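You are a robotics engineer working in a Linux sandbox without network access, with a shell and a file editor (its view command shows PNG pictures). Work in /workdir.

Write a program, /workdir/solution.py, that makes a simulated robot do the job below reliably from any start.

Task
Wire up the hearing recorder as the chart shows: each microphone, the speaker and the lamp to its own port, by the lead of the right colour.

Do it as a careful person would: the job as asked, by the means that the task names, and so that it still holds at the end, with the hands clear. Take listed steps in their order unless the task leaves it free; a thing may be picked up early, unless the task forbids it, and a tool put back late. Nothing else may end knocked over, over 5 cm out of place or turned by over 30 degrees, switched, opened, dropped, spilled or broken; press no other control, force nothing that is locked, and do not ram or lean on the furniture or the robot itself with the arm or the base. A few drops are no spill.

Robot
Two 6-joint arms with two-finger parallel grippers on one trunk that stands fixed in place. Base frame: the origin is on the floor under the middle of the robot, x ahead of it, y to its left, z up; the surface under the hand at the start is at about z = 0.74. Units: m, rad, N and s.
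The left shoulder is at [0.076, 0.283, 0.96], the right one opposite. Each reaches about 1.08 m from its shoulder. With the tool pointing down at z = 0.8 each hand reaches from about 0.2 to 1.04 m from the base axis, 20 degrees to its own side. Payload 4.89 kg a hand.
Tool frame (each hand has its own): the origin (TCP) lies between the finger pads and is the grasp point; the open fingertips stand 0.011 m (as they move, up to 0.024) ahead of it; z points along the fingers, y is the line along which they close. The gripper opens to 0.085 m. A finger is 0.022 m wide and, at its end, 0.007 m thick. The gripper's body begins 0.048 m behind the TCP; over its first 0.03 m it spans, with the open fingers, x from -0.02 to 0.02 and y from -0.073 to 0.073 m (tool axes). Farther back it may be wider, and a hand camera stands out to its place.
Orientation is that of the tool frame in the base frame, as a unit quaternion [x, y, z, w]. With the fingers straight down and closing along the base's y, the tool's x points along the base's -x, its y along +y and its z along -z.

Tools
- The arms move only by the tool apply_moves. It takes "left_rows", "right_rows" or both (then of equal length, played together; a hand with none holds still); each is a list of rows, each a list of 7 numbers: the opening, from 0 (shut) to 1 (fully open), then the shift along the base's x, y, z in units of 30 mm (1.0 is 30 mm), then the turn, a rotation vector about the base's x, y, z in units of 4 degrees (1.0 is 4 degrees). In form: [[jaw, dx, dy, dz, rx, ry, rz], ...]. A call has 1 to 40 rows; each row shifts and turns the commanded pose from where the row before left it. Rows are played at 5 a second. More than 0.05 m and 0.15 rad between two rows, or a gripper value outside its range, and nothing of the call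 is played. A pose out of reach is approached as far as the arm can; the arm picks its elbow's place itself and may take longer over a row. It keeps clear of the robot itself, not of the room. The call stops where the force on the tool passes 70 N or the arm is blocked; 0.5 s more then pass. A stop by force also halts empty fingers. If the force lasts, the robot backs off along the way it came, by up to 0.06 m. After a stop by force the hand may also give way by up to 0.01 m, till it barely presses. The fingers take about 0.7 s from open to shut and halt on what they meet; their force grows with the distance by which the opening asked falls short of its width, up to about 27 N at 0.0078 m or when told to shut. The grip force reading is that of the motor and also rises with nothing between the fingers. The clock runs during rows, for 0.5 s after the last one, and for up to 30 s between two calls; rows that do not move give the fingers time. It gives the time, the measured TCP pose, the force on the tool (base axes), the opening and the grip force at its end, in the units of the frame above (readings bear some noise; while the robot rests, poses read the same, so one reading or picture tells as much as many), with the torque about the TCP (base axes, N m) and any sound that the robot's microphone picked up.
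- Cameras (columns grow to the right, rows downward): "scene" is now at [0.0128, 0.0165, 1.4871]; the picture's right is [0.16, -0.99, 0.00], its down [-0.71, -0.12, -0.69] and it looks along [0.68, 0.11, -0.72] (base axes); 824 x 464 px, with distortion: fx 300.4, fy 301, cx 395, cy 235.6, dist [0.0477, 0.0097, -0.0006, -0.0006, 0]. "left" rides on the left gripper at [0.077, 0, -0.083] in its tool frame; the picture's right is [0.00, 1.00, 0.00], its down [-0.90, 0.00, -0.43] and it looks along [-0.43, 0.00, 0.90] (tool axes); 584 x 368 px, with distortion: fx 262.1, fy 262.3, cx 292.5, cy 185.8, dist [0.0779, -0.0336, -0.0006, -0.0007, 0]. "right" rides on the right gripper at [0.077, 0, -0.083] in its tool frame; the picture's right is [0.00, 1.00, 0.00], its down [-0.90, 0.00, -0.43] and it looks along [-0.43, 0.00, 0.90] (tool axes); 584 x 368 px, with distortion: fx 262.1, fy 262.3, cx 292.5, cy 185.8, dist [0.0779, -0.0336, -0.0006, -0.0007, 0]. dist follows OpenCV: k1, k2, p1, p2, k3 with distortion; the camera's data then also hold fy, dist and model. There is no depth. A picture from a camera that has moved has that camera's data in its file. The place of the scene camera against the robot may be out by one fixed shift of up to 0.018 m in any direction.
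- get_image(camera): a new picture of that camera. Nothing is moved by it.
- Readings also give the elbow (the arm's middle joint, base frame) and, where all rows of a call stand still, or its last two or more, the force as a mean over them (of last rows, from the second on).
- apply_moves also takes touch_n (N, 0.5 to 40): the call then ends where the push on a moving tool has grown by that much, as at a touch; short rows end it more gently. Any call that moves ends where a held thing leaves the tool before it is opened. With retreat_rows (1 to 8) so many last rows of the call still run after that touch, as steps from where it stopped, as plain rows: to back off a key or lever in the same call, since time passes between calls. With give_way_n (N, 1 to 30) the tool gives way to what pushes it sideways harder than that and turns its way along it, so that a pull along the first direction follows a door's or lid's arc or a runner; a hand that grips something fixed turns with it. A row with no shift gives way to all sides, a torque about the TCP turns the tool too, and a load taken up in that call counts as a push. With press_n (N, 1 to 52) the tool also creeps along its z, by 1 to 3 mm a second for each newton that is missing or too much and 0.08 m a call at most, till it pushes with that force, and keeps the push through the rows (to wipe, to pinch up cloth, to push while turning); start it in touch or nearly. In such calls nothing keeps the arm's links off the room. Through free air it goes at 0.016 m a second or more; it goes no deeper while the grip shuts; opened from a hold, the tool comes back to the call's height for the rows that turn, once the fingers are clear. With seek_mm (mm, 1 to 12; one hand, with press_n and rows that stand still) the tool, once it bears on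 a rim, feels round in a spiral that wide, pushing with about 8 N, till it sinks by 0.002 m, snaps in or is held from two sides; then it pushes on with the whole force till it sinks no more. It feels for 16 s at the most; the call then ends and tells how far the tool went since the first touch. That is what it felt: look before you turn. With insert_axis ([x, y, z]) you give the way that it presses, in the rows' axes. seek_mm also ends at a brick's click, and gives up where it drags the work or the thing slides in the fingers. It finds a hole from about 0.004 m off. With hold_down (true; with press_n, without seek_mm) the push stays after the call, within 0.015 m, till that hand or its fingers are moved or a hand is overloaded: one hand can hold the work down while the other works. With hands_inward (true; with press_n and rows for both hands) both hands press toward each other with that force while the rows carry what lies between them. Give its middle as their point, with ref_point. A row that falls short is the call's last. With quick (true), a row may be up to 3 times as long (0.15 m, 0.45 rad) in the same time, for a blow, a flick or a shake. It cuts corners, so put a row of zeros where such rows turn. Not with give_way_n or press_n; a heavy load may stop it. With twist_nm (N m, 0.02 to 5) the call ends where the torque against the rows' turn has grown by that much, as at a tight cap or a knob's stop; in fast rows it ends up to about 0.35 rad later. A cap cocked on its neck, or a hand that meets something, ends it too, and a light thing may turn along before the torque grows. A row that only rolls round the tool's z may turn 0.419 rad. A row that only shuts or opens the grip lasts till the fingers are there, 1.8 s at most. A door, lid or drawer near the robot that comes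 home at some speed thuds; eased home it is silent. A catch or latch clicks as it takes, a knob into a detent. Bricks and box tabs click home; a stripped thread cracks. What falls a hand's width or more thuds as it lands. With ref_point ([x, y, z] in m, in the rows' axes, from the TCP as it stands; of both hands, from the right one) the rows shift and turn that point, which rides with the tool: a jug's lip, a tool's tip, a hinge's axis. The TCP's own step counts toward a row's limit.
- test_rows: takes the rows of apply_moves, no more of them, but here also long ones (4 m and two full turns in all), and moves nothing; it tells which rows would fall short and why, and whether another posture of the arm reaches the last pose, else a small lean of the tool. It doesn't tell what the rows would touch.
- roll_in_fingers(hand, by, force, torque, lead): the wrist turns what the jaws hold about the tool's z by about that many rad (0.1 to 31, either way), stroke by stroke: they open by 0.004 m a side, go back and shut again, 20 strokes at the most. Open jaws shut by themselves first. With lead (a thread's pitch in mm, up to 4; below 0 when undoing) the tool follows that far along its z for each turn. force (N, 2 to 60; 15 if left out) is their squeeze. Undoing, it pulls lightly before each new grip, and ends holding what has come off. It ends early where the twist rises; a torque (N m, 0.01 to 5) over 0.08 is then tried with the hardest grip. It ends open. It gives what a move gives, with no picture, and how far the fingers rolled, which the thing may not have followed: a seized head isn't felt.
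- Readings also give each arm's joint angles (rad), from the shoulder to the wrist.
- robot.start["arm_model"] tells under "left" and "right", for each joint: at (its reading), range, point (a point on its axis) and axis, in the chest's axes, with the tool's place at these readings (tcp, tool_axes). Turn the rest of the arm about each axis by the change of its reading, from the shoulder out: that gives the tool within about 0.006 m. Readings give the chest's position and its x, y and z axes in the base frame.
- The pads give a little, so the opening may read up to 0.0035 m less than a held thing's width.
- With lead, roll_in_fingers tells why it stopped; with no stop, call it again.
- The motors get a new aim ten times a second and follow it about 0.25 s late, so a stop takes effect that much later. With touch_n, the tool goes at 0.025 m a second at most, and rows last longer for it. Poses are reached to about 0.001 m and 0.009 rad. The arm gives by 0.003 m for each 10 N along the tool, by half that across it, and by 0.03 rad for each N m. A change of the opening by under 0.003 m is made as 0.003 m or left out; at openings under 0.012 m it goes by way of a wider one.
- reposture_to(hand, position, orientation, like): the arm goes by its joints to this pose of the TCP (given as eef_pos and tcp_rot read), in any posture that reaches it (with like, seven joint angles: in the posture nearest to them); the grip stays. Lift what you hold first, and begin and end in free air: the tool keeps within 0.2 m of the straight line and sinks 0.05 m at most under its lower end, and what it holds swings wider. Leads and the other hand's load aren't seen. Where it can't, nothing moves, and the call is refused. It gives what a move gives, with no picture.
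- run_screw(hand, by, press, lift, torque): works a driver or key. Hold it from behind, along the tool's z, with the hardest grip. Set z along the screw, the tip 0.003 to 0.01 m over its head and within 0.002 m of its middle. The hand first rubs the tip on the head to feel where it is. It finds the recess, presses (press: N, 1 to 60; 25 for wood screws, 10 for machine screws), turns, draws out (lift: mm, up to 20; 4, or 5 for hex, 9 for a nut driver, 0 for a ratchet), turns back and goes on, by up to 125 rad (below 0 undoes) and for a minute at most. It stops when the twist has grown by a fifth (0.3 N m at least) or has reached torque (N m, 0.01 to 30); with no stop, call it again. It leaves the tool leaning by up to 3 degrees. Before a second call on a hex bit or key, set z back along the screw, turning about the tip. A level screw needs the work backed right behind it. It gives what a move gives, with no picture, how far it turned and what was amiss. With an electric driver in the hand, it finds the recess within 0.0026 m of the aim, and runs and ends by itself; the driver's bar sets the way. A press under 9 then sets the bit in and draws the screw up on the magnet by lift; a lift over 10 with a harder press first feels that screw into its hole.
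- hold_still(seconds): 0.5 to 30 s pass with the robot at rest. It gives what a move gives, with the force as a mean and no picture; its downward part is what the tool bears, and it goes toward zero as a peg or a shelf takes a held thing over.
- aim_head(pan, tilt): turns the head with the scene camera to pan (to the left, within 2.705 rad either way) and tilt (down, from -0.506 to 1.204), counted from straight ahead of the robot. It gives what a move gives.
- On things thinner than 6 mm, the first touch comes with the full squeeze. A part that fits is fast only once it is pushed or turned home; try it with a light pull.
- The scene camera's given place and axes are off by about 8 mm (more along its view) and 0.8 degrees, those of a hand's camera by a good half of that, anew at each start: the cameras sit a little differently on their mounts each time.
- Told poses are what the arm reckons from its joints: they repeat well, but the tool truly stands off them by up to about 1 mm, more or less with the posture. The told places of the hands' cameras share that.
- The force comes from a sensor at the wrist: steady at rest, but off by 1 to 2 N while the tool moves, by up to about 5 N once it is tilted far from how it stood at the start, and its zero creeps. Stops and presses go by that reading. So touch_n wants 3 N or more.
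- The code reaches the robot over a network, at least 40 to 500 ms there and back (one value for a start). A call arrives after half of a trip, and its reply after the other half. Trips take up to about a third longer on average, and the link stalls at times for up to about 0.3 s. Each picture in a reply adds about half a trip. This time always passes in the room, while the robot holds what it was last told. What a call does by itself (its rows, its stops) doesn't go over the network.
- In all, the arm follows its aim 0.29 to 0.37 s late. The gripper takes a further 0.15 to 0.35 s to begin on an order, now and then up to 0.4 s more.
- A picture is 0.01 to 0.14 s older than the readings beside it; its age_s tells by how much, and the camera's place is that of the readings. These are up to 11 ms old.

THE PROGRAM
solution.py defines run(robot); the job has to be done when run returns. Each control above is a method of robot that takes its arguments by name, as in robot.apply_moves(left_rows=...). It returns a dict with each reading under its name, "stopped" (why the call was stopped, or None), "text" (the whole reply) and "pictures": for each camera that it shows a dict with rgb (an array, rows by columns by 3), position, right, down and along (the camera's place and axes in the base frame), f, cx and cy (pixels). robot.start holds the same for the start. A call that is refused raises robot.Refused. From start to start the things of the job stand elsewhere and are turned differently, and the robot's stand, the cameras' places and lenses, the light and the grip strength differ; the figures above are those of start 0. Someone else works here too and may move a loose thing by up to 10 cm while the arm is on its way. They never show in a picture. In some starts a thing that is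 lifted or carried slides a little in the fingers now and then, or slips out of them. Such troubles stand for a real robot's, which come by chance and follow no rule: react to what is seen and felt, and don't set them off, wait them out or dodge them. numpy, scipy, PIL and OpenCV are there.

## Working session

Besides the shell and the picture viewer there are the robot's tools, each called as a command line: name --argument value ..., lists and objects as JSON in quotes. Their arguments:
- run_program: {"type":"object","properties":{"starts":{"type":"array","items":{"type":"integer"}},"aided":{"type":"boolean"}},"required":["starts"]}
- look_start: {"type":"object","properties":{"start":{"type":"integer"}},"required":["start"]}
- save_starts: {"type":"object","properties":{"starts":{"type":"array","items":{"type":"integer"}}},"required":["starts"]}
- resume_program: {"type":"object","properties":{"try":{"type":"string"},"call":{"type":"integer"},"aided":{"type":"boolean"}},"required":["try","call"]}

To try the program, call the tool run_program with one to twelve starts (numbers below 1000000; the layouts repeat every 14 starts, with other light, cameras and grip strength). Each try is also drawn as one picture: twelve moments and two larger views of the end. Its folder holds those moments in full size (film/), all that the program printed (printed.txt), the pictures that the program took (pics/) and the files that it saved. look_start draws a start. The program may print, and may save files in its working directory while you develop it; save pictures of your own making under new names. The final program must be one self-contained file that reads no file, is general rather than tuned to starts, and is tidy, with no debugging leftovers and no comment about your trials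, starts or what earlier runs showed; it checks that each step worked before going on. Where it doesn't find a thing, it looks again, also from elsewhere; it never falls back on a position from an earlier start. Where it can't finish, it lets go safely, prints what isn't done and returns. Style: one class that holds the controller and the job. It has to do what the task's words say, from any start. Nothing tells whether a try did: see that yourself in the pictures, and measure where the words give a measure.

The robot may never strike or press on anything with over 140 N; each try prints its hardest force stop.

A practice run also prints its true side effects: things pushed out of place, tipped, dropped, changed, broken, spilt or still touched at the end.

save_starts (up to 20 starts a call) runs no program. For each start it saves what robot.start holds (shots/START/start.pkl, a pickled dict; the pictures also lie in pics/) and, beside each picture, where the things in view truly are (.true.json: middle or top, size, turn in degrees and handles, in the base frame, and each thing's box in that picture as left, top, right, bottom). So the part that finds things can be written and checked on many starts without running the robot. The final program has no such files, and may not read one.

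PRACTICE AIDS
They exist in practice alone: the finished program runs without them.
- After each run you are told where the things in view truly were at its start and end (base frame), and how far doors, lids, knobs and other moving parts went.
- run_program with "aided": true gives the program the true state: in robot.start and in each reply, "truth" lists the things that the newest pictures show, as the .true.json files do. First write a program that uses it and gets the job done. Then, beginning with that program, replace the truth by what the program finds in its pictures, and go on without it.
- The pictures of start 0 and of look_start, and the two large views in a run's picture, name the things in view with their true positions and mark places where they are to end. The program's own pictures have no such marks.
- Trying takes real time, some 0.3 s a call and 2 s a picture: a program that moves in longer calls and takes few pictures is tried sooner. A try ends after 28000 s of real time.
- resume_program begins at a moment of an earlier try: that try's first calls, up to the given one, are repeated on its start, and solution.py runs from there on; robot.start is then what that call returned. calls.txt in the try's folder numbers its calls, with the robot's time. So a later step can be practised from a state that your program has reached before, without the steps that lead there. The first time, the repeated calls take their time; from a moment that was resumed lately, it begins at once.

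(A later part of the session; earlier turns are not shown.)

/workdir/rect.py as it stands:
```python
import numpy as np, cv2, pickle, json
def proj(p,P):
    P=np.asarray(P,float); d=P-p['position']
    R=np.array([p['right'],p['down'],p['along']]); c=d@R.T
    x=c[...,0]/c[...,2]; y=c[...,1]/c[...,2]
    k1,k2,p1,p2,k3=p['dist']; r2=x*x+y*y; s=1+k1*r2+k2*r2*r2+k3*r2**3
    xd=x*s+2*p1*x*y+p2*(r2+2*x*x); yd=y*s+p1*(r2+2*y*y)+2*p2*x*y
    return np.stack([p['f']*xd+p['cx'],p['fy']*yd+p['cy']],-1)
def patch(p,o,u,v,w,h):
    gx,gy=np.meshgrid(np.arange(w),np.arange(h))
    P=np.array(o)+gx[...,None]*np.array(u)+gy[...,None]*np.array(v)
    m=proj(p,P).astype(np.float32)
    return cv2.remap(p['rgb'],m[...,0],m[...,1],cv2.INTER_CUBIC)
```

View /workdir/v/a.png

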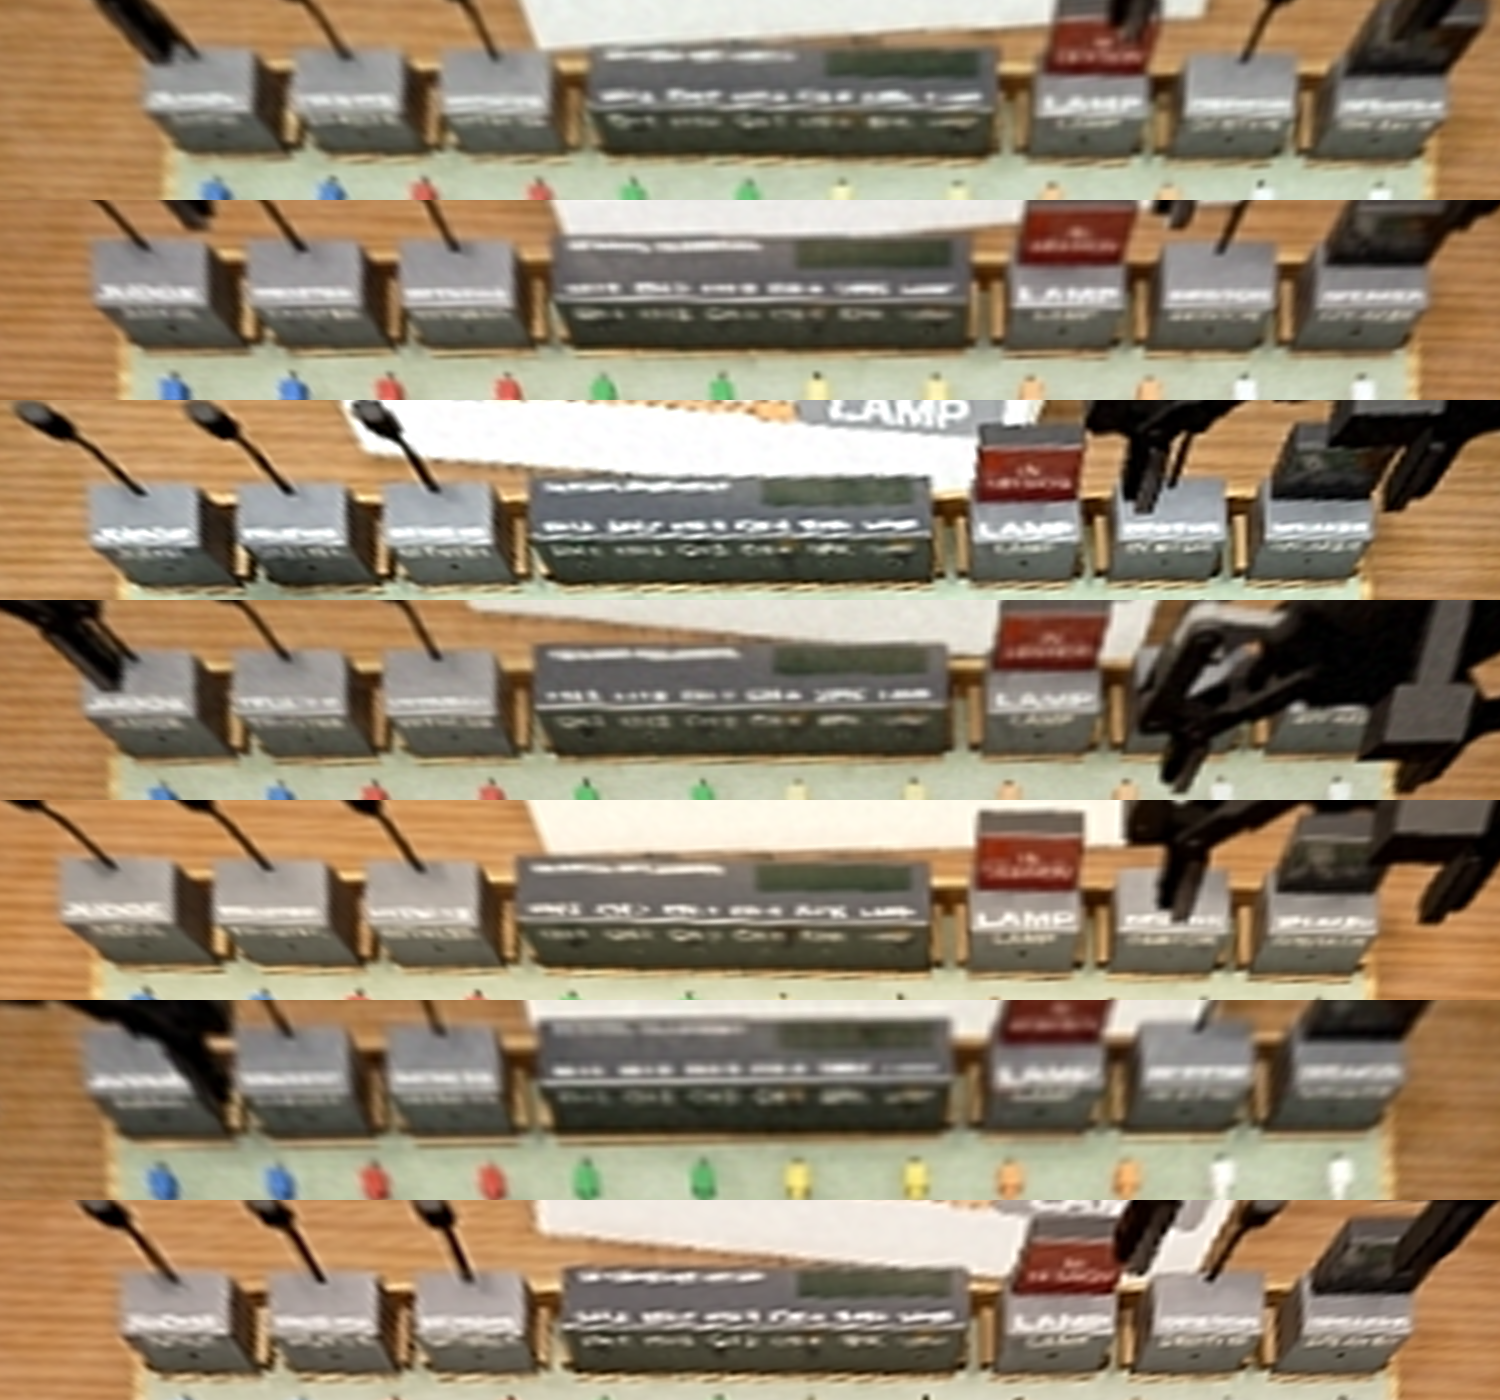

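```bash
cd /workdir; cat > ctl.py <<'E'
import numpy as np, cv2, pickle
from scipy.spatial.transform import Rotation as Rot
DOWN=Rot.from_quat([0,1,0,0])
def ori(yaw=0,pitch=0):
    return Rot.from_euler('z',yaw,degrees=True)*Rot.from_euler('y',-pitch,degrees=True)*DOWN
class C:
    def __init__(s,robot):
        s.r=robot; s.last=robot.start; s.jaw={'left':1.,'right':1.}; s.n=0
    def pos(s,h): return np.array(s.last[h+'_eef_pos'])
    def rot(s,h): return Rot.from_quat(s.last[h+'_tcp_rot'])
    def go(s,h,p=None,R=None,jaw=None,step=.04,hold=0,**kw):
        if jaw is not None: s.jaw[h]=jaw
        d=np.zeros(3) if p is None else np.array(p)-s.pos(h)
        w=np.zeros(3) if R is None else (R*s.rot(h).inv()).as_rotvec()
        n=int(max(1,np.ceil(np.linalg.norm(d)/step),np.ceil(np.linalg.norm(w)/.12)))
        rows=[[s.jaw[h],*(d/n/.03),*(np.degrees(w)/n/4)]]*n+[[s.jaw[h],0,0,0,0,0,0]]*hold
        s.last=s.r.apply_moves(**{h+'_rows':[list(map(float,r)) for r in rows]},**kw)
        L=s.last
        print(h,'t',L['time'],'want',None if p is None else np.round(p,4),'got',L[h+'_eef_pos'],L[h+'_tcp_rot'],'F',L[h+'_wrist_force'],'w',L[h+'_grip_width'],L['stopped'],list(L.get('pictures',{})))
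        return L
    def pic(s,c,name=None):
        r=s.r.get_image(camera=c); p=r['pictures'][c]
        s.n+=1
        pickle.dump(dict(p,tcp=s.pos(c) if c!='scene' else None,rot=s.rot(c).as_matrix() if c!='scene' else None),open(f'p_{name or s.n}.pkl','wb'))
        return p
E
cat ctl.py > solution.py; cat >> solution.py <<'E'
def run(robot):
    c=C(robot)
    print(robot.start.get('truth'))
    c.go('right',[.55,-.3,1.0],ori())
    r=c.go('left',[.72,.40,.92],ori());print(r['text']); print(r.keys())
    c.pic('left')
    c.go('left',[.777,.40,.82],ori());c.pic('left')
    c.go('left',[.75,.40,.85],ori(0,25));c.pic('left')
    c.go('left',[.78,.40,.82],ori(0,25));c.pic('left')
    c.go('left',[.78,.30,.82],ori(0,25));c.pic('left')
    c.go('left',[.78,.14,.82],ori(0,25));c.pic('left')
    c.go('left',[.78,.03,.82],ori(0,25));c.pic('left')
    c.go('left',[.76,.07,.87],ori(0,35));c.pic('left')
    c.go('left',[.72,.07,.98],ori(0,45));c.pic('left')
    c.go('left',[.65,.4,.98],ori(0,0))
    c.go('right',[.78,-.2,.84],ori(0,25));c.pic('right')
    c.pic('scene')
E
```

```text
(no output)
```

run_program --starts '[0]' --aided true

```text
start 0: the program ran to its end; ended at 23 s after 23 calls; force stops 0; side effects: none; picture: runs/002_start0/film.png
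truly, at the start (base frame, m): red lead middle [0.668, 0.27, 0.753]; red plug middle [0.777, 0.234, 0.756], turned -90.0 degrees; red plug middle [0.777, 0.306, 0.756], turned -90.0 degrees; blue lead middle [0.668, 0.4, 0.753]; blue plug middle [0.777, 0.364, 0.756], turned -90.0 degrees; blue plug middle [0.777, 0.436, 0.756], turned -90.0 degrees; green lead middle [0.668, 0.14, 0.753]; green plug middle [0.777, 0.104, 0.756], turned -90.0 degrees; green plug middle [0.777, 0.176, 0.756], turned -90.0 degrees; yellow lead middle [0.668, 0.01, 0.753]; yellow plug middle [0.777, 0.046, 0.756], turned -90.0 degrees; yellow plug middle [0.777, -0.026, 0.756], turned -90.0 degrees; white lead middle [0.668, -0.25, 0.753]; white plug middle [0.778, -0.214, 0.756], turned -90.0 degrees; white plug middle [0.778, -0.286, 0.756], turned -90.0 degrees; orange lead middle [0.668, -0.12, 0.753]
truly, at the end (base frame, m): red lead middle [0.668, 0.27, 0.753]; red plug middle [0.777, 0.234, 0.756], turned -90.0 degrees; red plug middle [0.777, 0.306, 0.756], turned -90.0 degrees; blue lead middle [0.668, 0.4, 0.753]; blue plug middle [0.777, 0.364, 0.756], turned -90.0 degrees; blue plug middle [0.777, 0.436, 0.756], turned -90.0 degrees; green lead middle [0.668, 0.14, 0.753]; green plug middle [0.777, 0.104, 0.756], turned -90.0 degrees; green plug middle [0.777, 0.176, 0.756], turned -90.0 degrees; yellow lead middle [0.668, 0.01, 0.753]; yellow plug middle [0.777, 0.046, 0.756], turned -90.0 degrees; yellow plug middle [0.777, -0.026, 0.756], turned -90.0 degrees; white lead middle [0.668, -0.25, 0.753]; white plug middle [0.778, -0.214, 0.756], turned -90.0 degrees; white plug middle [0.778, -0.286, 0.756], turned -90.0 degrees; orange lead middle [0.668, -0.12,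 0.753]
]
left_tcp_rot: [0.0, 1.0, 0.0, 0.0]
left_wrist_force: [0.1, -0.2, 0.1]
left_torque: [0.04, 0.02, 0.03]
left_grip_width: 0.0851
left_gripper_force: 0.1
left_joint angles: [-0.175, 0.48, 0.0, 1.552, 2.032, 1.571, -0.175]
left_elbow: [0.2541, 0.447, 1.3371]
right_eef_pos: [0.5502, -0.3001, 1.0001]
right_tcp_rot: [0.0, 1.0, 0.001, 0.0]
right_wrist_force: [0.3, -0.1, 0.2]
right_torque: [0.01, 0.04, 0.01]
right_grip_width: 0.0851
right_gripper_force: 0.1
right_joint angles: [-0.03, 0.049, 0.0, 1.894, 1.943, 1.569, -0.03]
right_elbow: [0.081, -0.4142, 1.3839]
left joints allow a turn about the tool's z of: [2.793, -3.142]
chest position: [0.0001, -0.0, 0.9599]
chest axes: [[1.0, 0.0, -0.0001], [0.0, 1.0, 0.0], [0.0001, 0.0, 1.0]]
head pan, tilt: [0.164, 0.803]
dict_keys(['stopped', 'text', 'time', 'left_eef_pos', 'left_tcp_rot', 'left_wrist_force', 'left_torque', 'left_grip_width', 'left_gripper_force', 'left_joint angles', 'left_elbow', 'right_eef_pos', 'right_tcp_rot', 'right_wrist_force', 'right_torque', 'right_grip_width', 'right_gripper_force', 'right_joint angles', 'right_elbow', "left joints allow a turn about the tool's z of", 'chest position', 'chest axes', 'head pan, tilt', 'truth', 'pictures'])
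left t 5.3 want [0.777 0.4   0.82 ] got [0.7767, 0.3993, 0.8198] [0.0, 1.0, 0.0, -0.001] F [-0.3, -0.2, -0.2] w 0.0851 None []
left t 7.1 want [0.75 0.4  0.85] got [0.75, 0.4003, 0.85] [-0.001, 0.976, 0.0, 0.219] F [-0.9, 0.1, -0.3] w 0.0851 None []
left t 8.5 want [0.78 0.4  0.82] got [0.7805, 0.3995, 0.8196] [-0.001, 0.977, -0.001, 0.214] F [-0.7, 0.0, 0.1] w 0.0851 None []
left t 10.0 want [0.78 0.3  0.82] got [0.7794, 0.3006, 0.8206] [0.001, 0.976, 0.004, 0.218] F [-0.6, 0.3, -0.2] w 0.0851 None []
left t 12.0 want [0.78 0.14 0.82] got [0.7796, 0.1393, 0.8195] [0.0, 0.976, 0.0, 0.219] F [-0.8, 0.2, -0.1] w 0.0851 None []
left t 13.6 want [0.78 0.03 0.82] got [0.7801, 0.0309, 0.8207] [-0.001, 0.977, -0.001, 0.214] F [-0.7, 0.3, -0.2] w 0.0851 None []
left t 14.9 want [0.76 0.07 0.87] got [0.7597, 0.0699, 0.8704] [0.001, 0.954, -0.003, 0.301] F [-0.7, 0.5, 0.1] w 0.0851 None []
left t 16.5 want [0.72 0.07 0.98] got [0.7205, 0.0702, 0.979] [0.003, 0.924, 0.002, 0.382] F [-1.1, 0.5, 0.7] w 0.0851 None []
left t 19.2 want [0.65 0.4  0.98] got [0.6504, 0.3995, 0.9803] [-0.001, 1.0, -0.002, 0.003] F [-0.3, 0.1, 0.4] w 0.0851 None []
right t 22.6 want [ 0.78 -0.2   0.84] got [0.7796, -0.2002, 0.8403] [0.001, 0.976, -0.001, 0.216] F [0.1, 0.3, 1.0] w 0.0851 None []
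```

```bash
cd /workdir; ls -R runs/002_start0; head -c 1500 runs/002_start0/printed.txt; cat > mont.py <<'E'
import sys,numpy as np
from PIL import Image
def mont(files,out,cols=3,scale=1):
    ims=[Image.open(f).convert('RGB') if isinstance(f,str) else Image.fromarray(f) for f in files]
    ims=[i.resize((int(i.width*scale),int(i.height*scale)),Image.BICUBIC) for i in ims]
    w=max(i.width for i in ims);h=max(i.height for i in ims)
    W=Image.new('RGB',(w*cols,h*((len(ims)+cols-1)//cols)))
    for j,i in enumerate(ims): W.paste(i,((j%cols)*w,(j//cols)*h))
    W.save(out)
if __name__=='__main__': mont(sys.argv[4:],sys.argv[1],int(sys.argv[2]),float(sys.argv[3]))
E
python3 -c "
from mont import *
import glob
mont([np.array(Image.open(f))[::-1,::-1] for f in sorted(glob.glob('runs/002_start0/pics/*.png')) if 'scene' not in f and '000' not in f],'v/a.png',3,1)"
```

```text
runs/002_start0:
calls.txt
film
film.png
p_1.pkl
p_10.pkl
p_11.pkl
p_2.pkl
p_3.pkl
p_4.pkl
p_5.pkl
p_6.pkl
p_7.pkl
p_8.pkl
p_9.pkl
pics
printed.txt
solution.py

runs/002_start0/film:
00_0s.png
01_0s.png
02_5s.png
03_5s.png
04_12s.png
05_12s.png
06_19s.png
07_19s.png
08_23s.png
09_23s.png
10_23s.png
11_23s.png

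runs/002_start0/pics:
000_left.json
000_left.png
000_right.json
000_right.png
000_scene.json
000_scene.png
003_left.json
003_left.png
006_left.json
006_left.png
008_left.json
008_left.png
010_left.json
010_left.png
012_left.json
012_left.png
015_left.json
015_left.png
017_left.json
017_left.png
019_left.json
019_left.png
021_left.json
021_left.png
025_right.json
025_right.png
026_scene.json
026_scene.png
[{'name': 'red lead', 'centre': [0.668, 0.27, 0.753], 'corners': [[0.607, 0.291, 0.752], [0.607, 0.243, 0.752], [0.754, 0.234, 0.756], [0.754, 0.306, 0.756]], 'top_z': 0.757}, {'name': 'red plug', 'centre': [0.777, 0.234, 0.756], 'size': [0.013, 0.013, 0.051], 'yaw': -90.0, 'tilt': 90, 'foot_top_z': [0.75, 0.763]}, {'name': 'red plug', 'centre': [0.777, 0.306, 0.756], 'size': [0.013, 0.013, 0.051], 'yaw': -90.0, 'tilt': 90, 'foot_top_z': [0.75, 0.763]}, {'name': 'blue lead', 'centre': [0.668, 0.4, 0.753], 'corners': [[0.609, 0.425, 0.752], [0.61, 0.369, 0.752], [0.754, 0.364, 0.756], [0.754, 0.436, 0.756]], 'top_z': 0.757}, {'name': 'blue plug', 'centre': [0.777, 0.364, 0.756], 'size': [0.013, 0.013, 0.051], 'yaw': -90.0, 'tilt': 90, 'foot_top_z': [0.75, 0.763]}, {'name': 'blue plug', 'centre': [0.777, 0.436, 0.756], 'size': [0.013, 0.013, 0.051], 'yaw': -90.0, 'tilt': 90, 'foot_top_z': [0.75, 0.763]}, {'name': 'green lead', 'centre': [0.668, 0.14, 0.753], 'corners': [[0.606, 0.168, 0.752], [0.612, 0.112, 0.752], [0.754, 0.104, 0.756], [0.754, 0.176, 0.756]], 'top_z': 0.757}, {'name': 'green plug', 'centre': [0.777, 0.104, 0.756], 'size': [0.013, 0.013, 0.051], 'yaw': -90.0, 'tilt': 90, 'foot_top_z': [0.75, 0.763]}, {'name': 'green plug', 'centre': [0.777, 0.176, 0.756], 'size': [0.013, 0.013, 0.051], 'yaw': -90.0, 'tilt': 90, 'foot_top_z': [0.75, 0.763]}, {'name': 'yellow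 lead', 'centre': [0.668, 0.01, 0.753], 'corners': [[0.607, 0.031, 0.752], [0.602, -0.014, 0.752], [0.754
```

View /workdir/v/a.png

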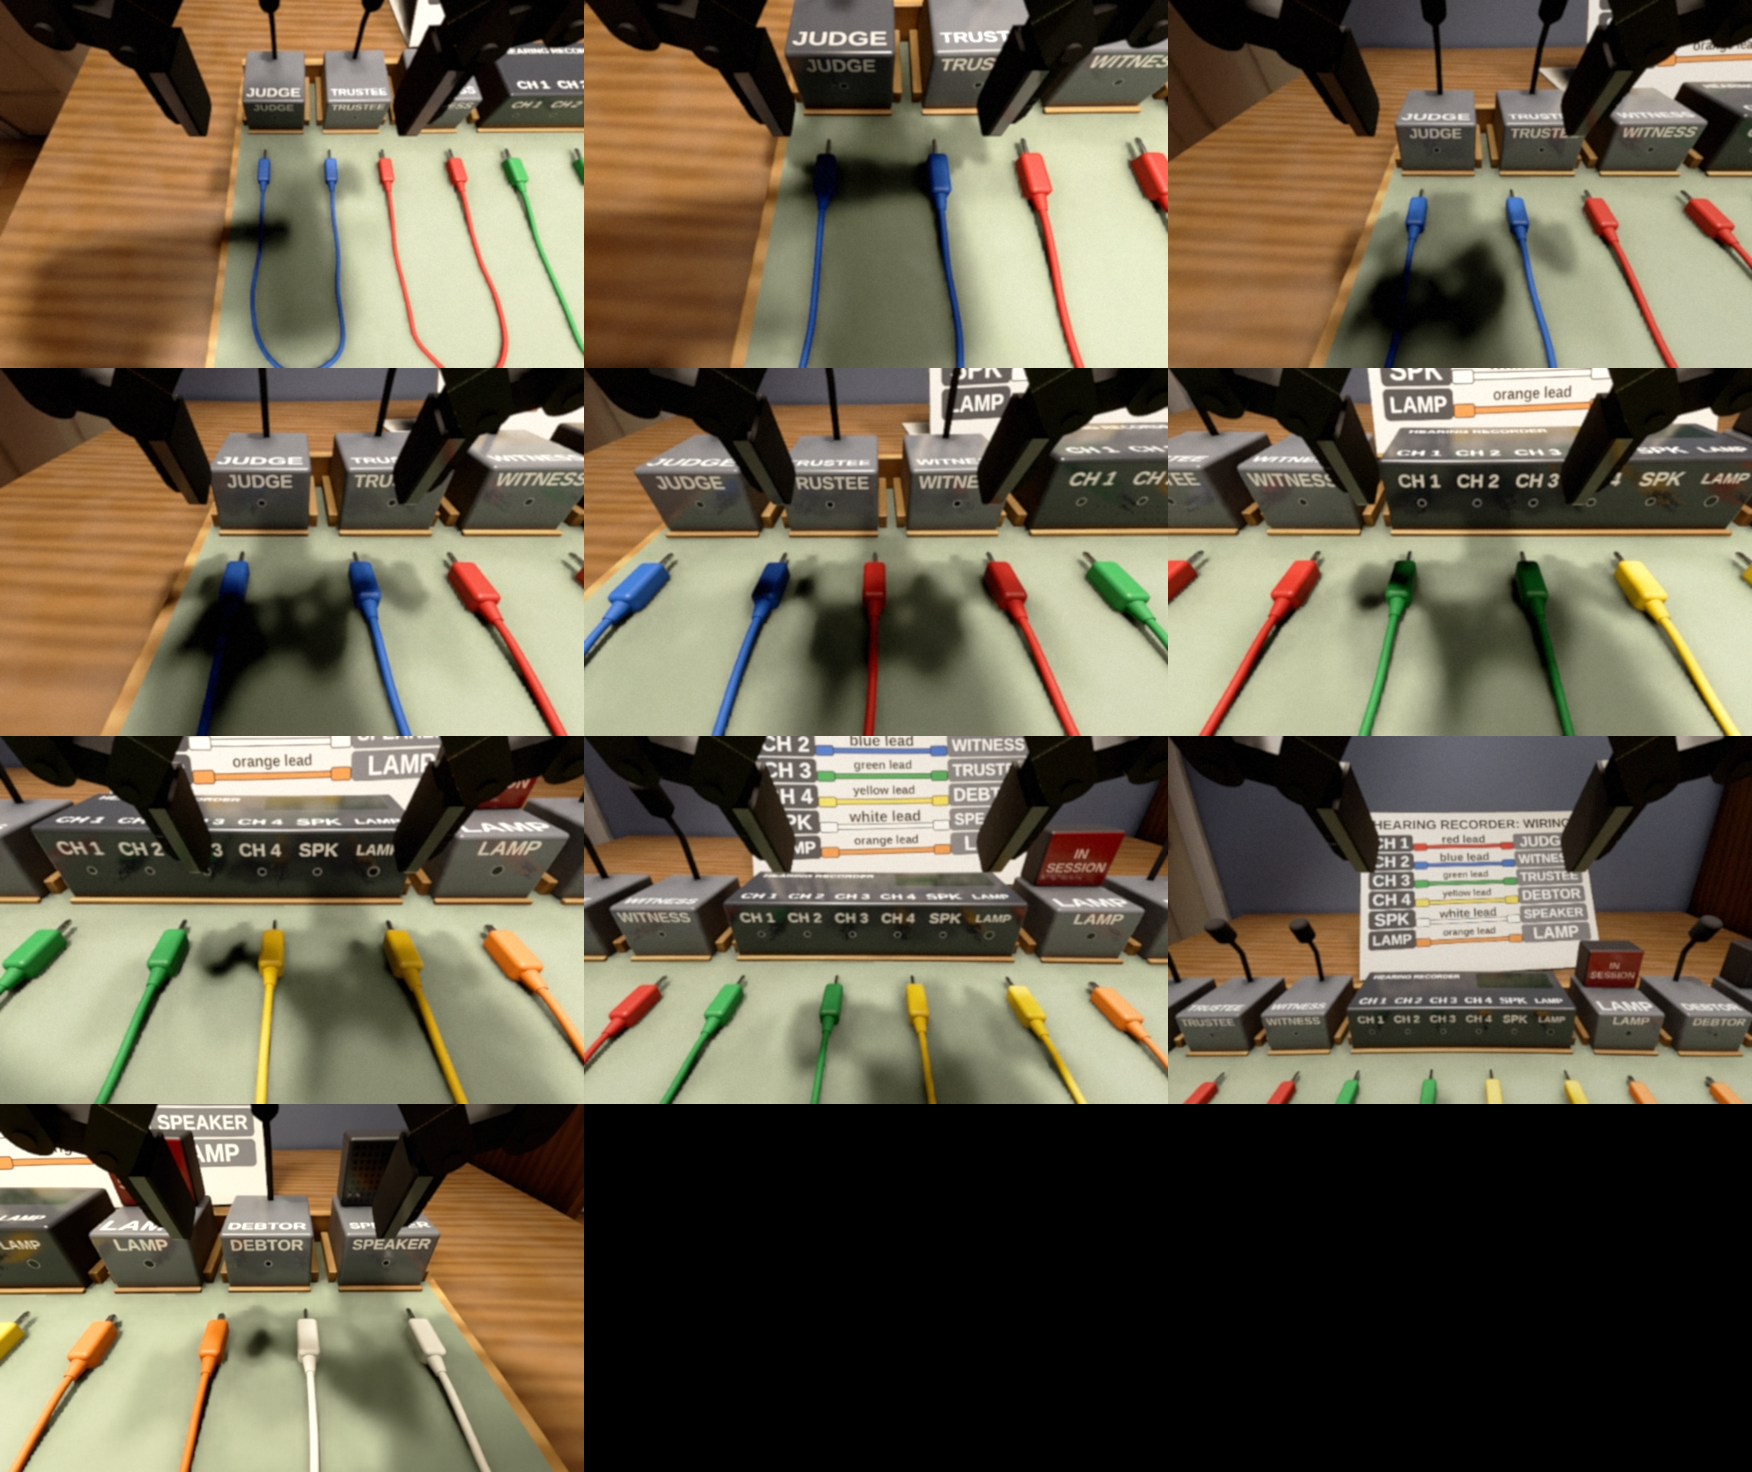

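```bash
cd /workdir; python3 -c "
from mont import *
from rect import *
L=lambda i:pickle.load(open(f'runs/002_start0/p_{i}.pkl','rb'))
a=L(4)['rgb'][::-1,::-1][40:260,190:420]; b=L(7)['rgb'][::-1,::-1][40:260,190:420];c=L(2)['rgb'][::-1,::-1][0:220,190:420];d=L(10)['rgb'][::-1,::-1][60:280,190:420]
g=lambda x:(255*(x/255.)**.6).astype(np.uint8)
mont([g(a),g(b),g(c),g(d)],'v/a.png',2,3.5)"
```

```text
(no output)
```

View /workdir/v/a.png

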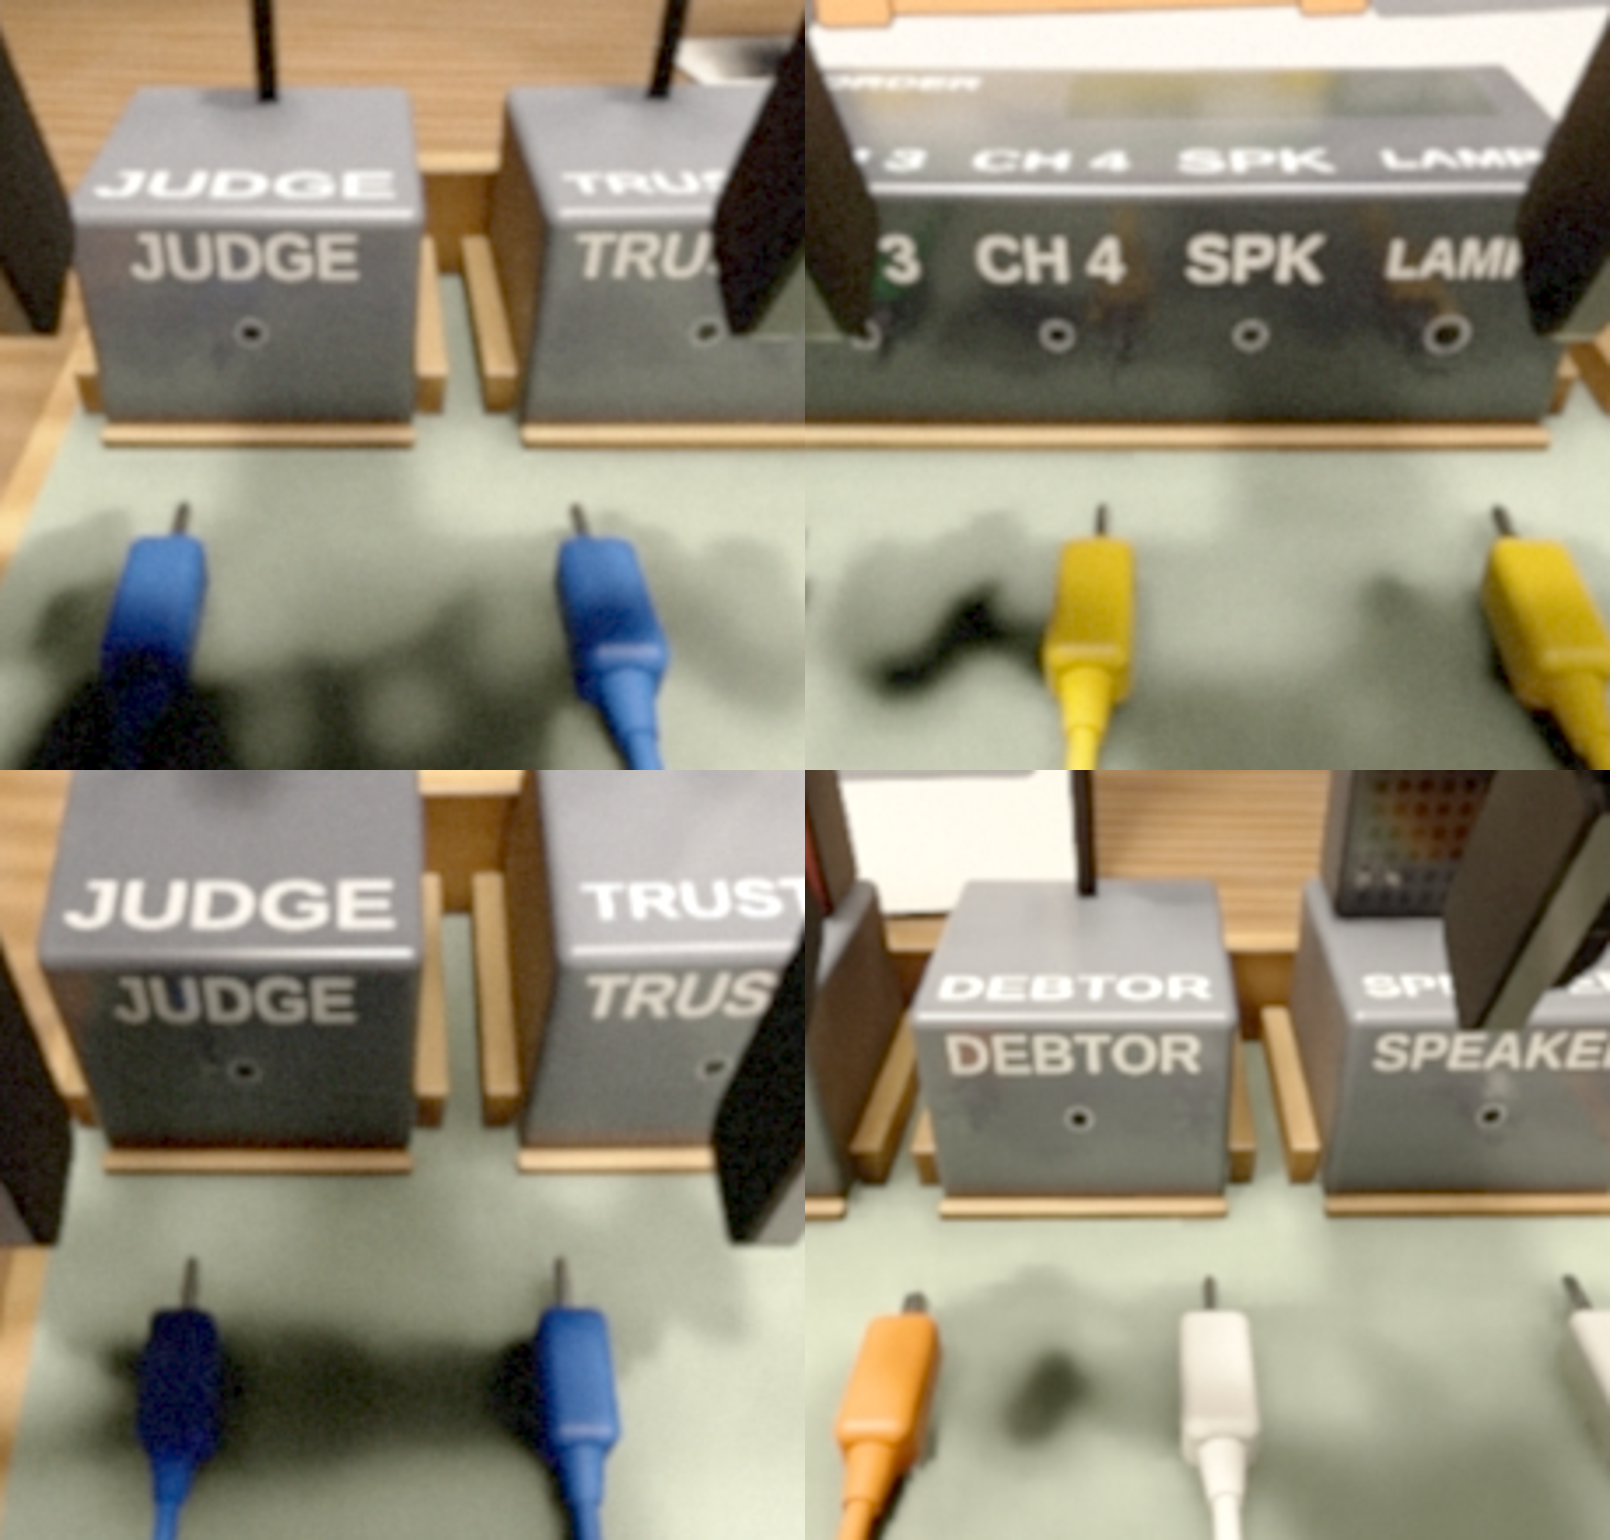

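```bash
cd /workdir; cat >> rect.py <<'E'
def ray(p,uv):
    K=np.array([[p['f'],0,p['cx']],[0,p['fy'],p['cy']],[0,0,1]])
    n=cv2.undistortPoints(np.array(uv,float).reshape(-1,1,2),K,np.array(p['dist'])).reshape(-1,2)
    d=n[:,:1]*p['right']+n[:,1:]*p['down']+p['along']
    return (d/np.linalg.norm(d,axis=1,keepdims=True)).squeeze()
def tri(obs):
    A=np.zeros((3,3));b=np.zeros(3)
    for p,uv in obs:
        d=ray(p,uv);M=np.eye(3)-np.outer(d,d);A+=M;b+=M@p['position']
    X=np.linalg.solve(A,b);return X,[np.round(proj(X,p)-uv,1) for p,uv in obs]
def onplane(p,uv,ax,val):
    d=ray(p,uv);return p['position']+d*(val-p['position'][ax])/d[ax]
E
python3 -c "
from mont import *
from rect import *
np.set_printoptions(precision=4,suppress=True)
L=lambda i:pickle.load(open(f'runs/002_start0/p_{i}.pkl','rb'))
def U(X,Y,y0): return np.array([583-(190+(X+.5)/3.5-.5),367-(y0+(Y+.5)/3.5-.5)])
a,c,b,d=L(4),L(2),L(7),L(10)
for n,A,Cc in [('judge',(251,332),(244,1070)),('trustee',(707,332),(712,1068)),('tip',(183,504),(191,1258)),('tip2',(576,504),(560,1257)),('kerbR',(412,437),(411,1160)),('kerbL',(103,437),(105,1160)),('topR',(420,214),(418,954)),('plugfront',(170,537),(186,1310)),('plugback',(628,652),(589,1426))]:
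    print(n,tri([(a,U(*A,40)),(c,U(Cc[0],Cc[1]-770,0))]))
for X,Y in [(865,335),(1057,334),(1250,335),(1446,333)]: print(onplane(b,U(X-805,Y,40),0,.851))
out=[]
for i in [4,5,6,7,8,10,2,1]:
    p=L(i); y=p['tcp'][1]
    out.append((255*(patch(p,[.851,y+.17,.82],[0,-.00025,0],[0,0,-.00025],1360,320)/255.)**.6).astype(np.uint8)[40:-50])
mont(out,'v/a.png',1,1)
"
```

```text
Traceback (most recent call last):
  File "<string>", line 9, in <module>
    print(n,tri([(a,U(*A,40)),(c,U(Cc[0],Cc[1]-770,0))]))
            ~~~^^^^^^^^^^^^^^^^^^^^^^^^^^^^^^^^^^^^^^^^^
  File "/workdir/rect.py", line 23, in tri
    X=np.linalg.solve(A,b);return X,[np.round(proj(X,p)-uv,1) for p,uv in obs]
                                              ~~~~^^^^^
  File "/workdir/rect.py", line 3, in proj
    P=np.asarray(P,float); d=P-p['position']
TypeError: float() argument must be a string or a real number, not 'dict'
```

View /workdir/v/a.png

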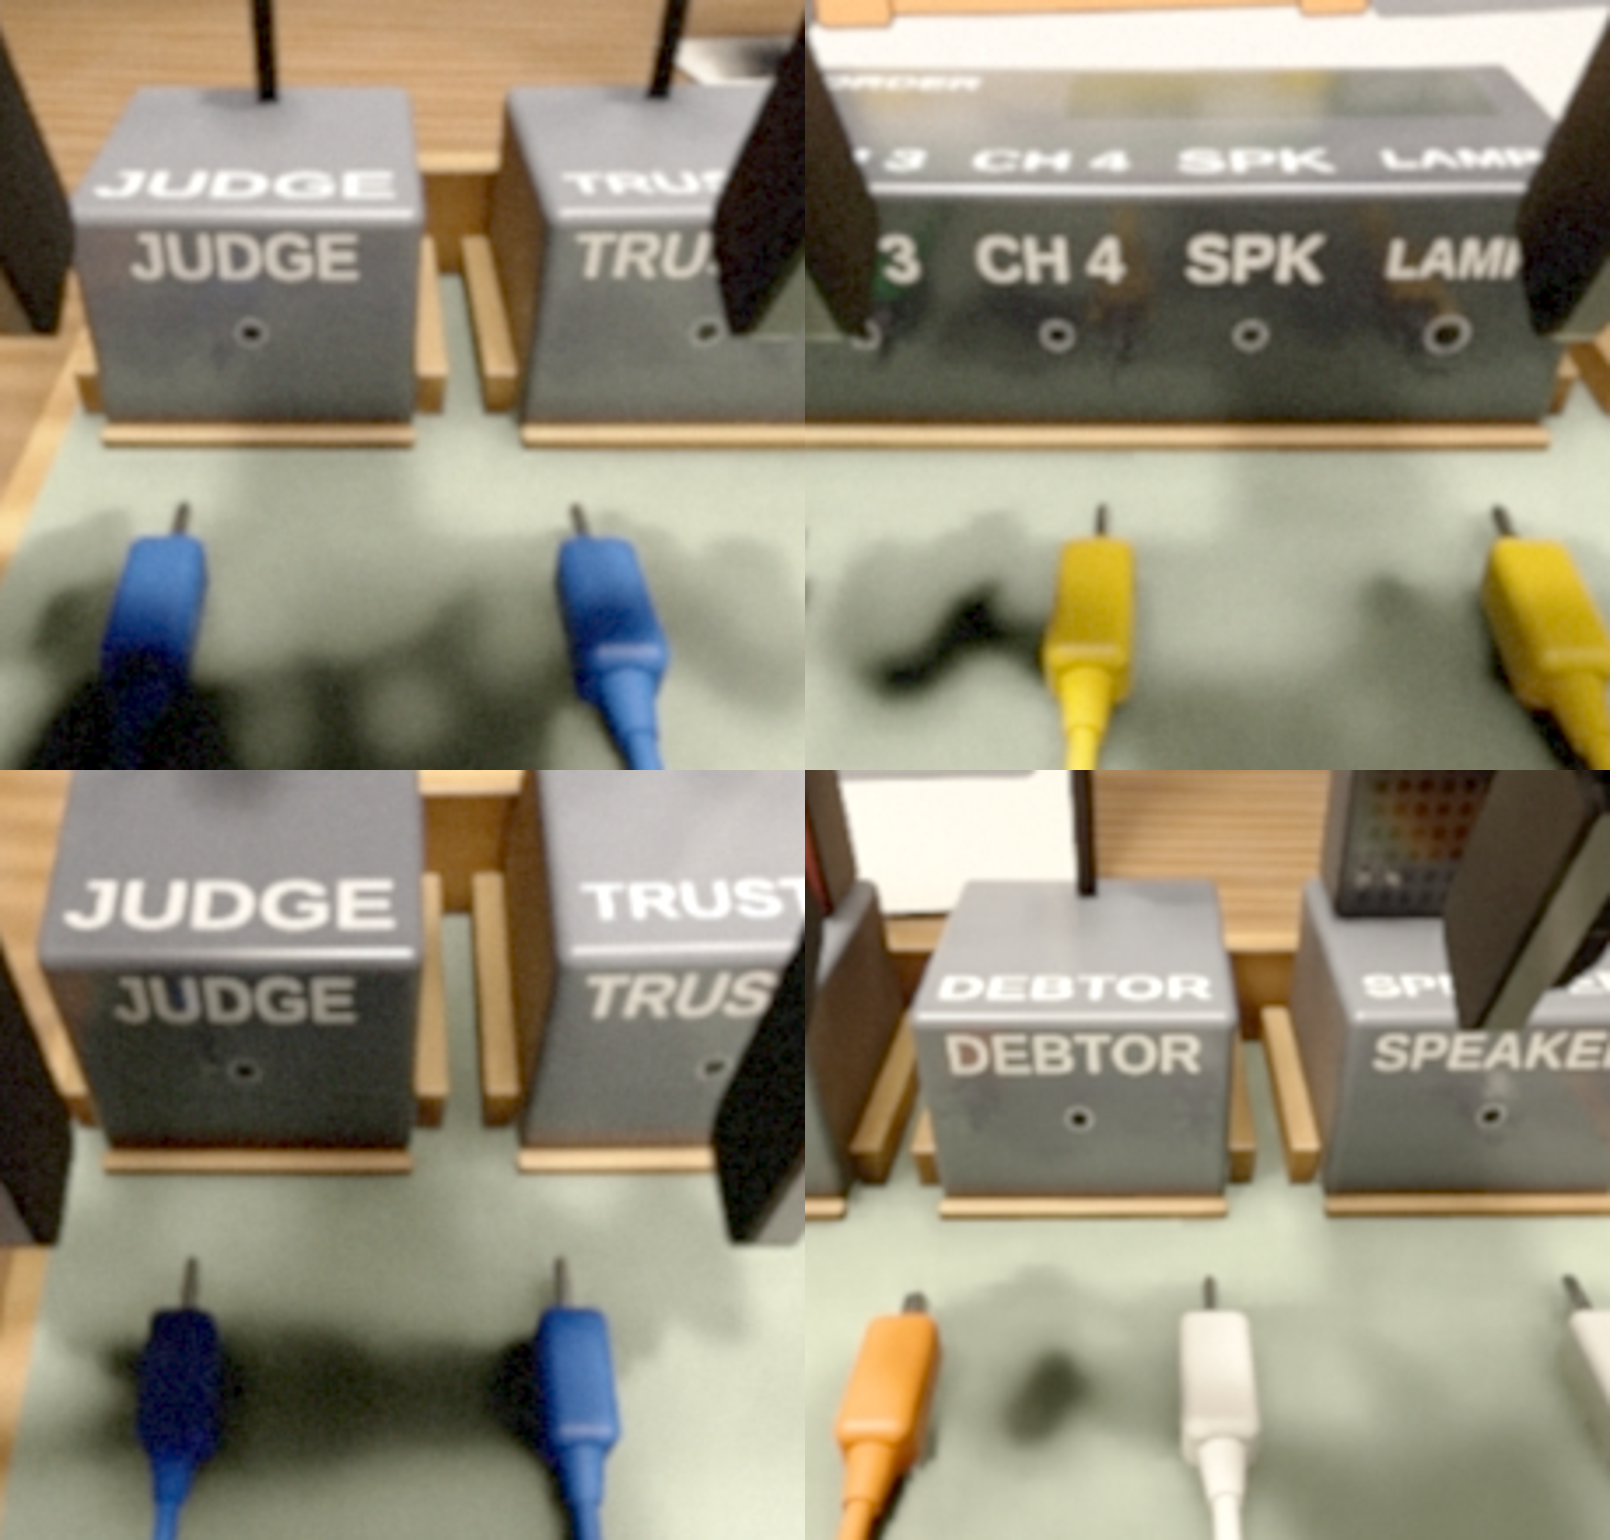

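```bash
cd /workdir; sed -i 's/np.round(proj(X,p)-uv,1)/np.round(proj(p,X)-uv,1)/' rect.py; python3 -c "
from mont import *
from rect import *
np.set_printoptions(precision=4,suppress=True)
L=lambda i:pickle.load(open(f'runs/002_start0/p_{i}.pkl','rb'))
def U(X,Y,y0): return np.array([583-(190+(X+.5)/3.5-.5),367-(y0+(Y+.5)/3.5-.5)])
a,c,b,d=L(4),L(2),L(7),L(10)
for n,A,Cc in [('judge',(251,332),(244,1070)),('trustee',(707,332),(712,1068)),('tip',(183,504),(191,1258)),('tip2',(576,504),(560,1257)),('kerbR',(412,437),(411,1160)),('kerbL',(103,437),(105,1160)),('topR',(420,214),(418,954)),('plugfront',(170,537),(186,1310)),('plugback',(628,652),(589,1426))]:
    print(n,tri([(a,U(*A,40)),(c,U(Cc[0],Cc[1]-770,0))]))
for X,Y in [(865,335),(1057,334),(1250,335),(1446,333)]: print(onplane(b,U(X-805,Y,40),0,.851))
for i in range(1,11):
    p=L(i); R=p['rot']; print(i,(p['position']-p['tcp'])@R, p['along']@R,p['right']@R)
"
```

```text
judge (array([0.8272, 0.419 , 0.7756]), [array([0.3, 0. ]), array([-0.3,  0. ])])
trustee (array([0.8267, 0.3345, 0.7755]), [array([0.1, 0. ]), array([-0.1, -0. ])])
tip (array([0.7987, 0.4297, 0.7576]), [array([0.1, 0. ]), array([-0.1,  0. ])])
tip2 (array([0.7987, 0.3607, 0.7576]), [array([-0.1,  0. ]), array([0.1, 0. ])])
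kerbR (array([0.827 , 0.3875, 0.7515]), [array([-0.3,  0. ]), array([0.3, 0. ])])
kerbL (array([0.8268, 0.4503, 0.7516]), [array([-0.1,  0. ]), array([0.1, 0. ])])
topR (array([0.8299, 0.3885, 0.7971]), [array([0.5, 0. ]), array([-0.5, -0. ])])
plugfront (array([0.7839, 0.4288, 0.7633]), [array([-0.2,  0. ]), array([ 0.2, -0. ])])
plugback (array([0.763 , 0.3601, 0.7601]), [array([-0.8, -0.1]), array([0.7, 0.1])])
[0.851  0.094  0.7618]
[0.851  0.0527 0.7623]
[0.851  0.0108 0.762 ]
[ 0.851  -0.0313  0.7623]
1 [ 0.077  -0.0002 -0.082 ] [-0.4297 -0.0002  0.9029] [-0.0014  1.     -0.0004]
2 [ 0.0774  0.0001 -0.0817] [-0.4314  0.0001  0.9021] [-0.0016  1.     -0.0008]
3 [ 0.0776  0.0002 -0.0821] [-0.431  -0.0016  0.9023] [-0.0022  1.      0.0008]
4 [ 0.0776  0.0007 -0.0824] [-0.431  -0.0015  0.9023] [-0.003   1.      0.0003]
5 [ 0.0776  0.0001 -0.082 ] [-0.4306 -0.0015  0.9025] [-0.001   1.      0.0011]
6 [ 0.0774  0.0005 -0.0824] [-0.4298 -0.0021  0.9029] [-0.0016  1.      0.0015]
7 [ 0.0775  0.0004 -0.0822] [-0.4308 -0.0018  0.9024] [-0.0031  1.      0.0006]
8 [ 0.0776  0.0004 -0.0823] [-0.4299 -0.0008  0.9028] [-0.0013  1.      0.0004]
9 [ 0.0775  0.0002 -0.0828] [-0.43   -0.0016  0.9029] [-0.001   1.      0.0013]
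10 [ 0.0778  0.0002 -0.083 ] [-0.4311 -0.0005  0.9023] [-0.0018  1.     -0.0003]
```

```bash
cd /workdir; cat > ba0.py <<'E'
from mont import *
from rect import *
from scipy.optimize import least_squares
from scipy.spatial.transform import Rotation as Rot
np.set_printoptions(precision=4,suppress=True,linewidth=150)
L=lambda i:pickle.load(open(f'runs/002_start0/p_{i}.pkl','rb'))
P=[L(i) for i in range(1,10)]
sift=cv2.SIFT_create(contrastThreshold=.02)
F=[]
for p in P:
    g=cv2.cvtColor(p['rgb'],cv2.COLOR_RGB2GRAY);g=(255*(g/255.)**.6).astype(np.uint8)
    k,d=sift.detectAndCompute(g,None);F.append((np.array([a.pt for a in k])-.25,d))
M=[]
for i in range(9):
  for j in range(i):
    for a,b in cv2.BFMatcher().knnMatch(F[i][1],F[j][1],k=2):
        if a.distance<.7*b.distance:
            u,v=F[i][0][a.queryIdx],F[j][0][a.trainIdx]
            if np.linalg.norm(u-v)<3: continue
            X,e=tri([(P[i],u),(P[j],v)])
            if np.abs(e).max()<5 and .7<X[0]<1.1 and .73<X[2]<1: M.append((i,j,u,v))
print(len(M))
def corr(p,q):
    R=np.array([p['right'],p['down'],p['along']]);R2=Rot.from_rotvec(q[3:]).as_matrix().T@R
    return dict(p,position=p['position']+p['rot']@q[:3],right=R2[0],down=R2[1],along=R2[2])
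def res(q):
    Q=[corr(p,q) for p in P];r=[]
    for i,j,u,v in M:
        a,b=ray(Q[i],u),ray(Q[j],v);t=Q[i]['position']-Q[j]['position'];n=np.cross(t,a);n/=np.linalg.norm(n)
        r.append(n@b*262)
    return np.r_[r,q[:3]/.01,q[3:]/.02]
s=least_squares(res,np.zeros(6),loss='cauchy',f_scale=.4,x_scale=.01);print(s.x,np.median(np.abs(s.fun)))
Q=[corr(p,s.x) for p in P]
def U(X,Y,y0): return np.array([583-(190+(X+.5)/3.5-.5),367-(y0+(Y+.5)/3.5-.5)])
a,c,b=Q[3],Q[1],Q[6]
for n,A,Cc in [('judge',(251,332),(244,1070)),('trustee',(707,332),(712,1068)),('tip',(183,504),(191,1258)),('tip2',(576,504),(560,1257)),('kerbR',(412,437),(411,1160)),('kerbL',(103,437),(105,1160)),('topR',(420,214),(418,954)),('plugfront',(170,537),(186,1310)),('plugback',(628,652),(589,1426))]:
    print(n,tri([(a,U(*A,40)),(c,U(Cc[0],Cc[1]-770,0))]))
for X,Y in [(865,335),(1057,334),(1250,335),(1446,333)]: print(onplane(b,U(X-805,Y,40),0,.835))
E
python3 ba0.py
```

```text
1024
[ 0.0003  0.0127 -0.0029 -0.0006  0.0157 -0.0039] 0.24022298709296
judge (array([0.8298, 0.4352, 0.7758]), [array([0.3, 0. ]), array([-0.2,  0. ])])
trustee (array([0.8286, 0.3493, 0.7763]), [array([0.4, 0. ]), array([-0.4, -0. ])])
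tip (array([0.8011, 0.4462, 0.7567]), [array([0.2, 0. ]), array([-0.2,  0. ])])
tip2 (array([0.8006, 0.3753, 0.7576]), [array([0.3, 0. ]), array([-0.3, -0. ])])
kerbR (array([0.8296, 0.4031, 0.7512]), [array([-0.1,  0. ]), array([0.1, 0. ])])
kerbL (array([0.8301, 0.468 , 0.7505]), [array([-0.1,  0. ]), array([0.1, 0. ])])
topR (array([0.8321, 0.4037, 0.7981]), [array([0.5, 0. ]), array([-0.5, -0. ])])
plugfront (array([0.7859, 0.445 , 0.7625]), [array([-0.1,  0. ]), array([ 0.1, -0. ])])
plugback (array([0.7644, 0.3742, 0.7598]), [array([-0.1,  0. ]), array([0.1, 0. ])])
[0.835  0.1049 0.7726]
[0.835  0.0667 0.7731]
[0.835  0.0283 0.773 ]
[ 0.835  -0.0101  0.7733]
```

```bash
cd /workdir; cat ctl.py > solution.py; cat >> solution.py <<'E'
def run(robot):
    c=C(robot)
    R=ori(0,15)
    # side camera: right hand yawed to look toward +y
    c.go('right',[.79,-.02,.88],ori(80,10));c.go('right',[.79,0.0,.80],ori(80,20),hold=2)
    c.go('left',[.76,.104,.85],R,jaw=.35,hold=2);c.pic('left')
    c.go('left',[.77,.104,.785],R,hold=2);c.pic('left');c.pic('right')
    r=c.go('left',[.77,.104,.765],R,touch_n=4,step=.002);print(r['text'][:300])
    c.go('left',c.pos('left')+[0,0,.002],hold=2);c.pic('right')
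    r=c.go('left',jaw=0,hold=3);c.pic('left');c.pic('right');print(r['left_gripper_force'])
    p0=c.pos('left')
    c.go('left',p0+[0,0,.03],R,step=.01,hold=2);c.pic('left');c.pic('right')
    c.go('left',p0+[0.02,-.01,.0187],R,step=.01,hold=2);c.pic('left');c.pic('right')
    r=c.go('left',p0+[0.045,-.01,.0187],R,step=.002,touch_n=4);c.pic('left');c.pic('right');print(r['text'][:400])
    r=c.go('left',hold=3,press_n=25,seek_mm=4,insert_axis=[1,0,0]);print(r['text'][:600]);c.pic('left');c.pic('right')
    c.go('left',jaw=.3,hold=3)
    c.go('left',c.pos('left')+[-.01,0,.05],hold=2);c.pic('left');c.pic('right')
    print(c.last['truth'])
E
```

```text
(no output)
```

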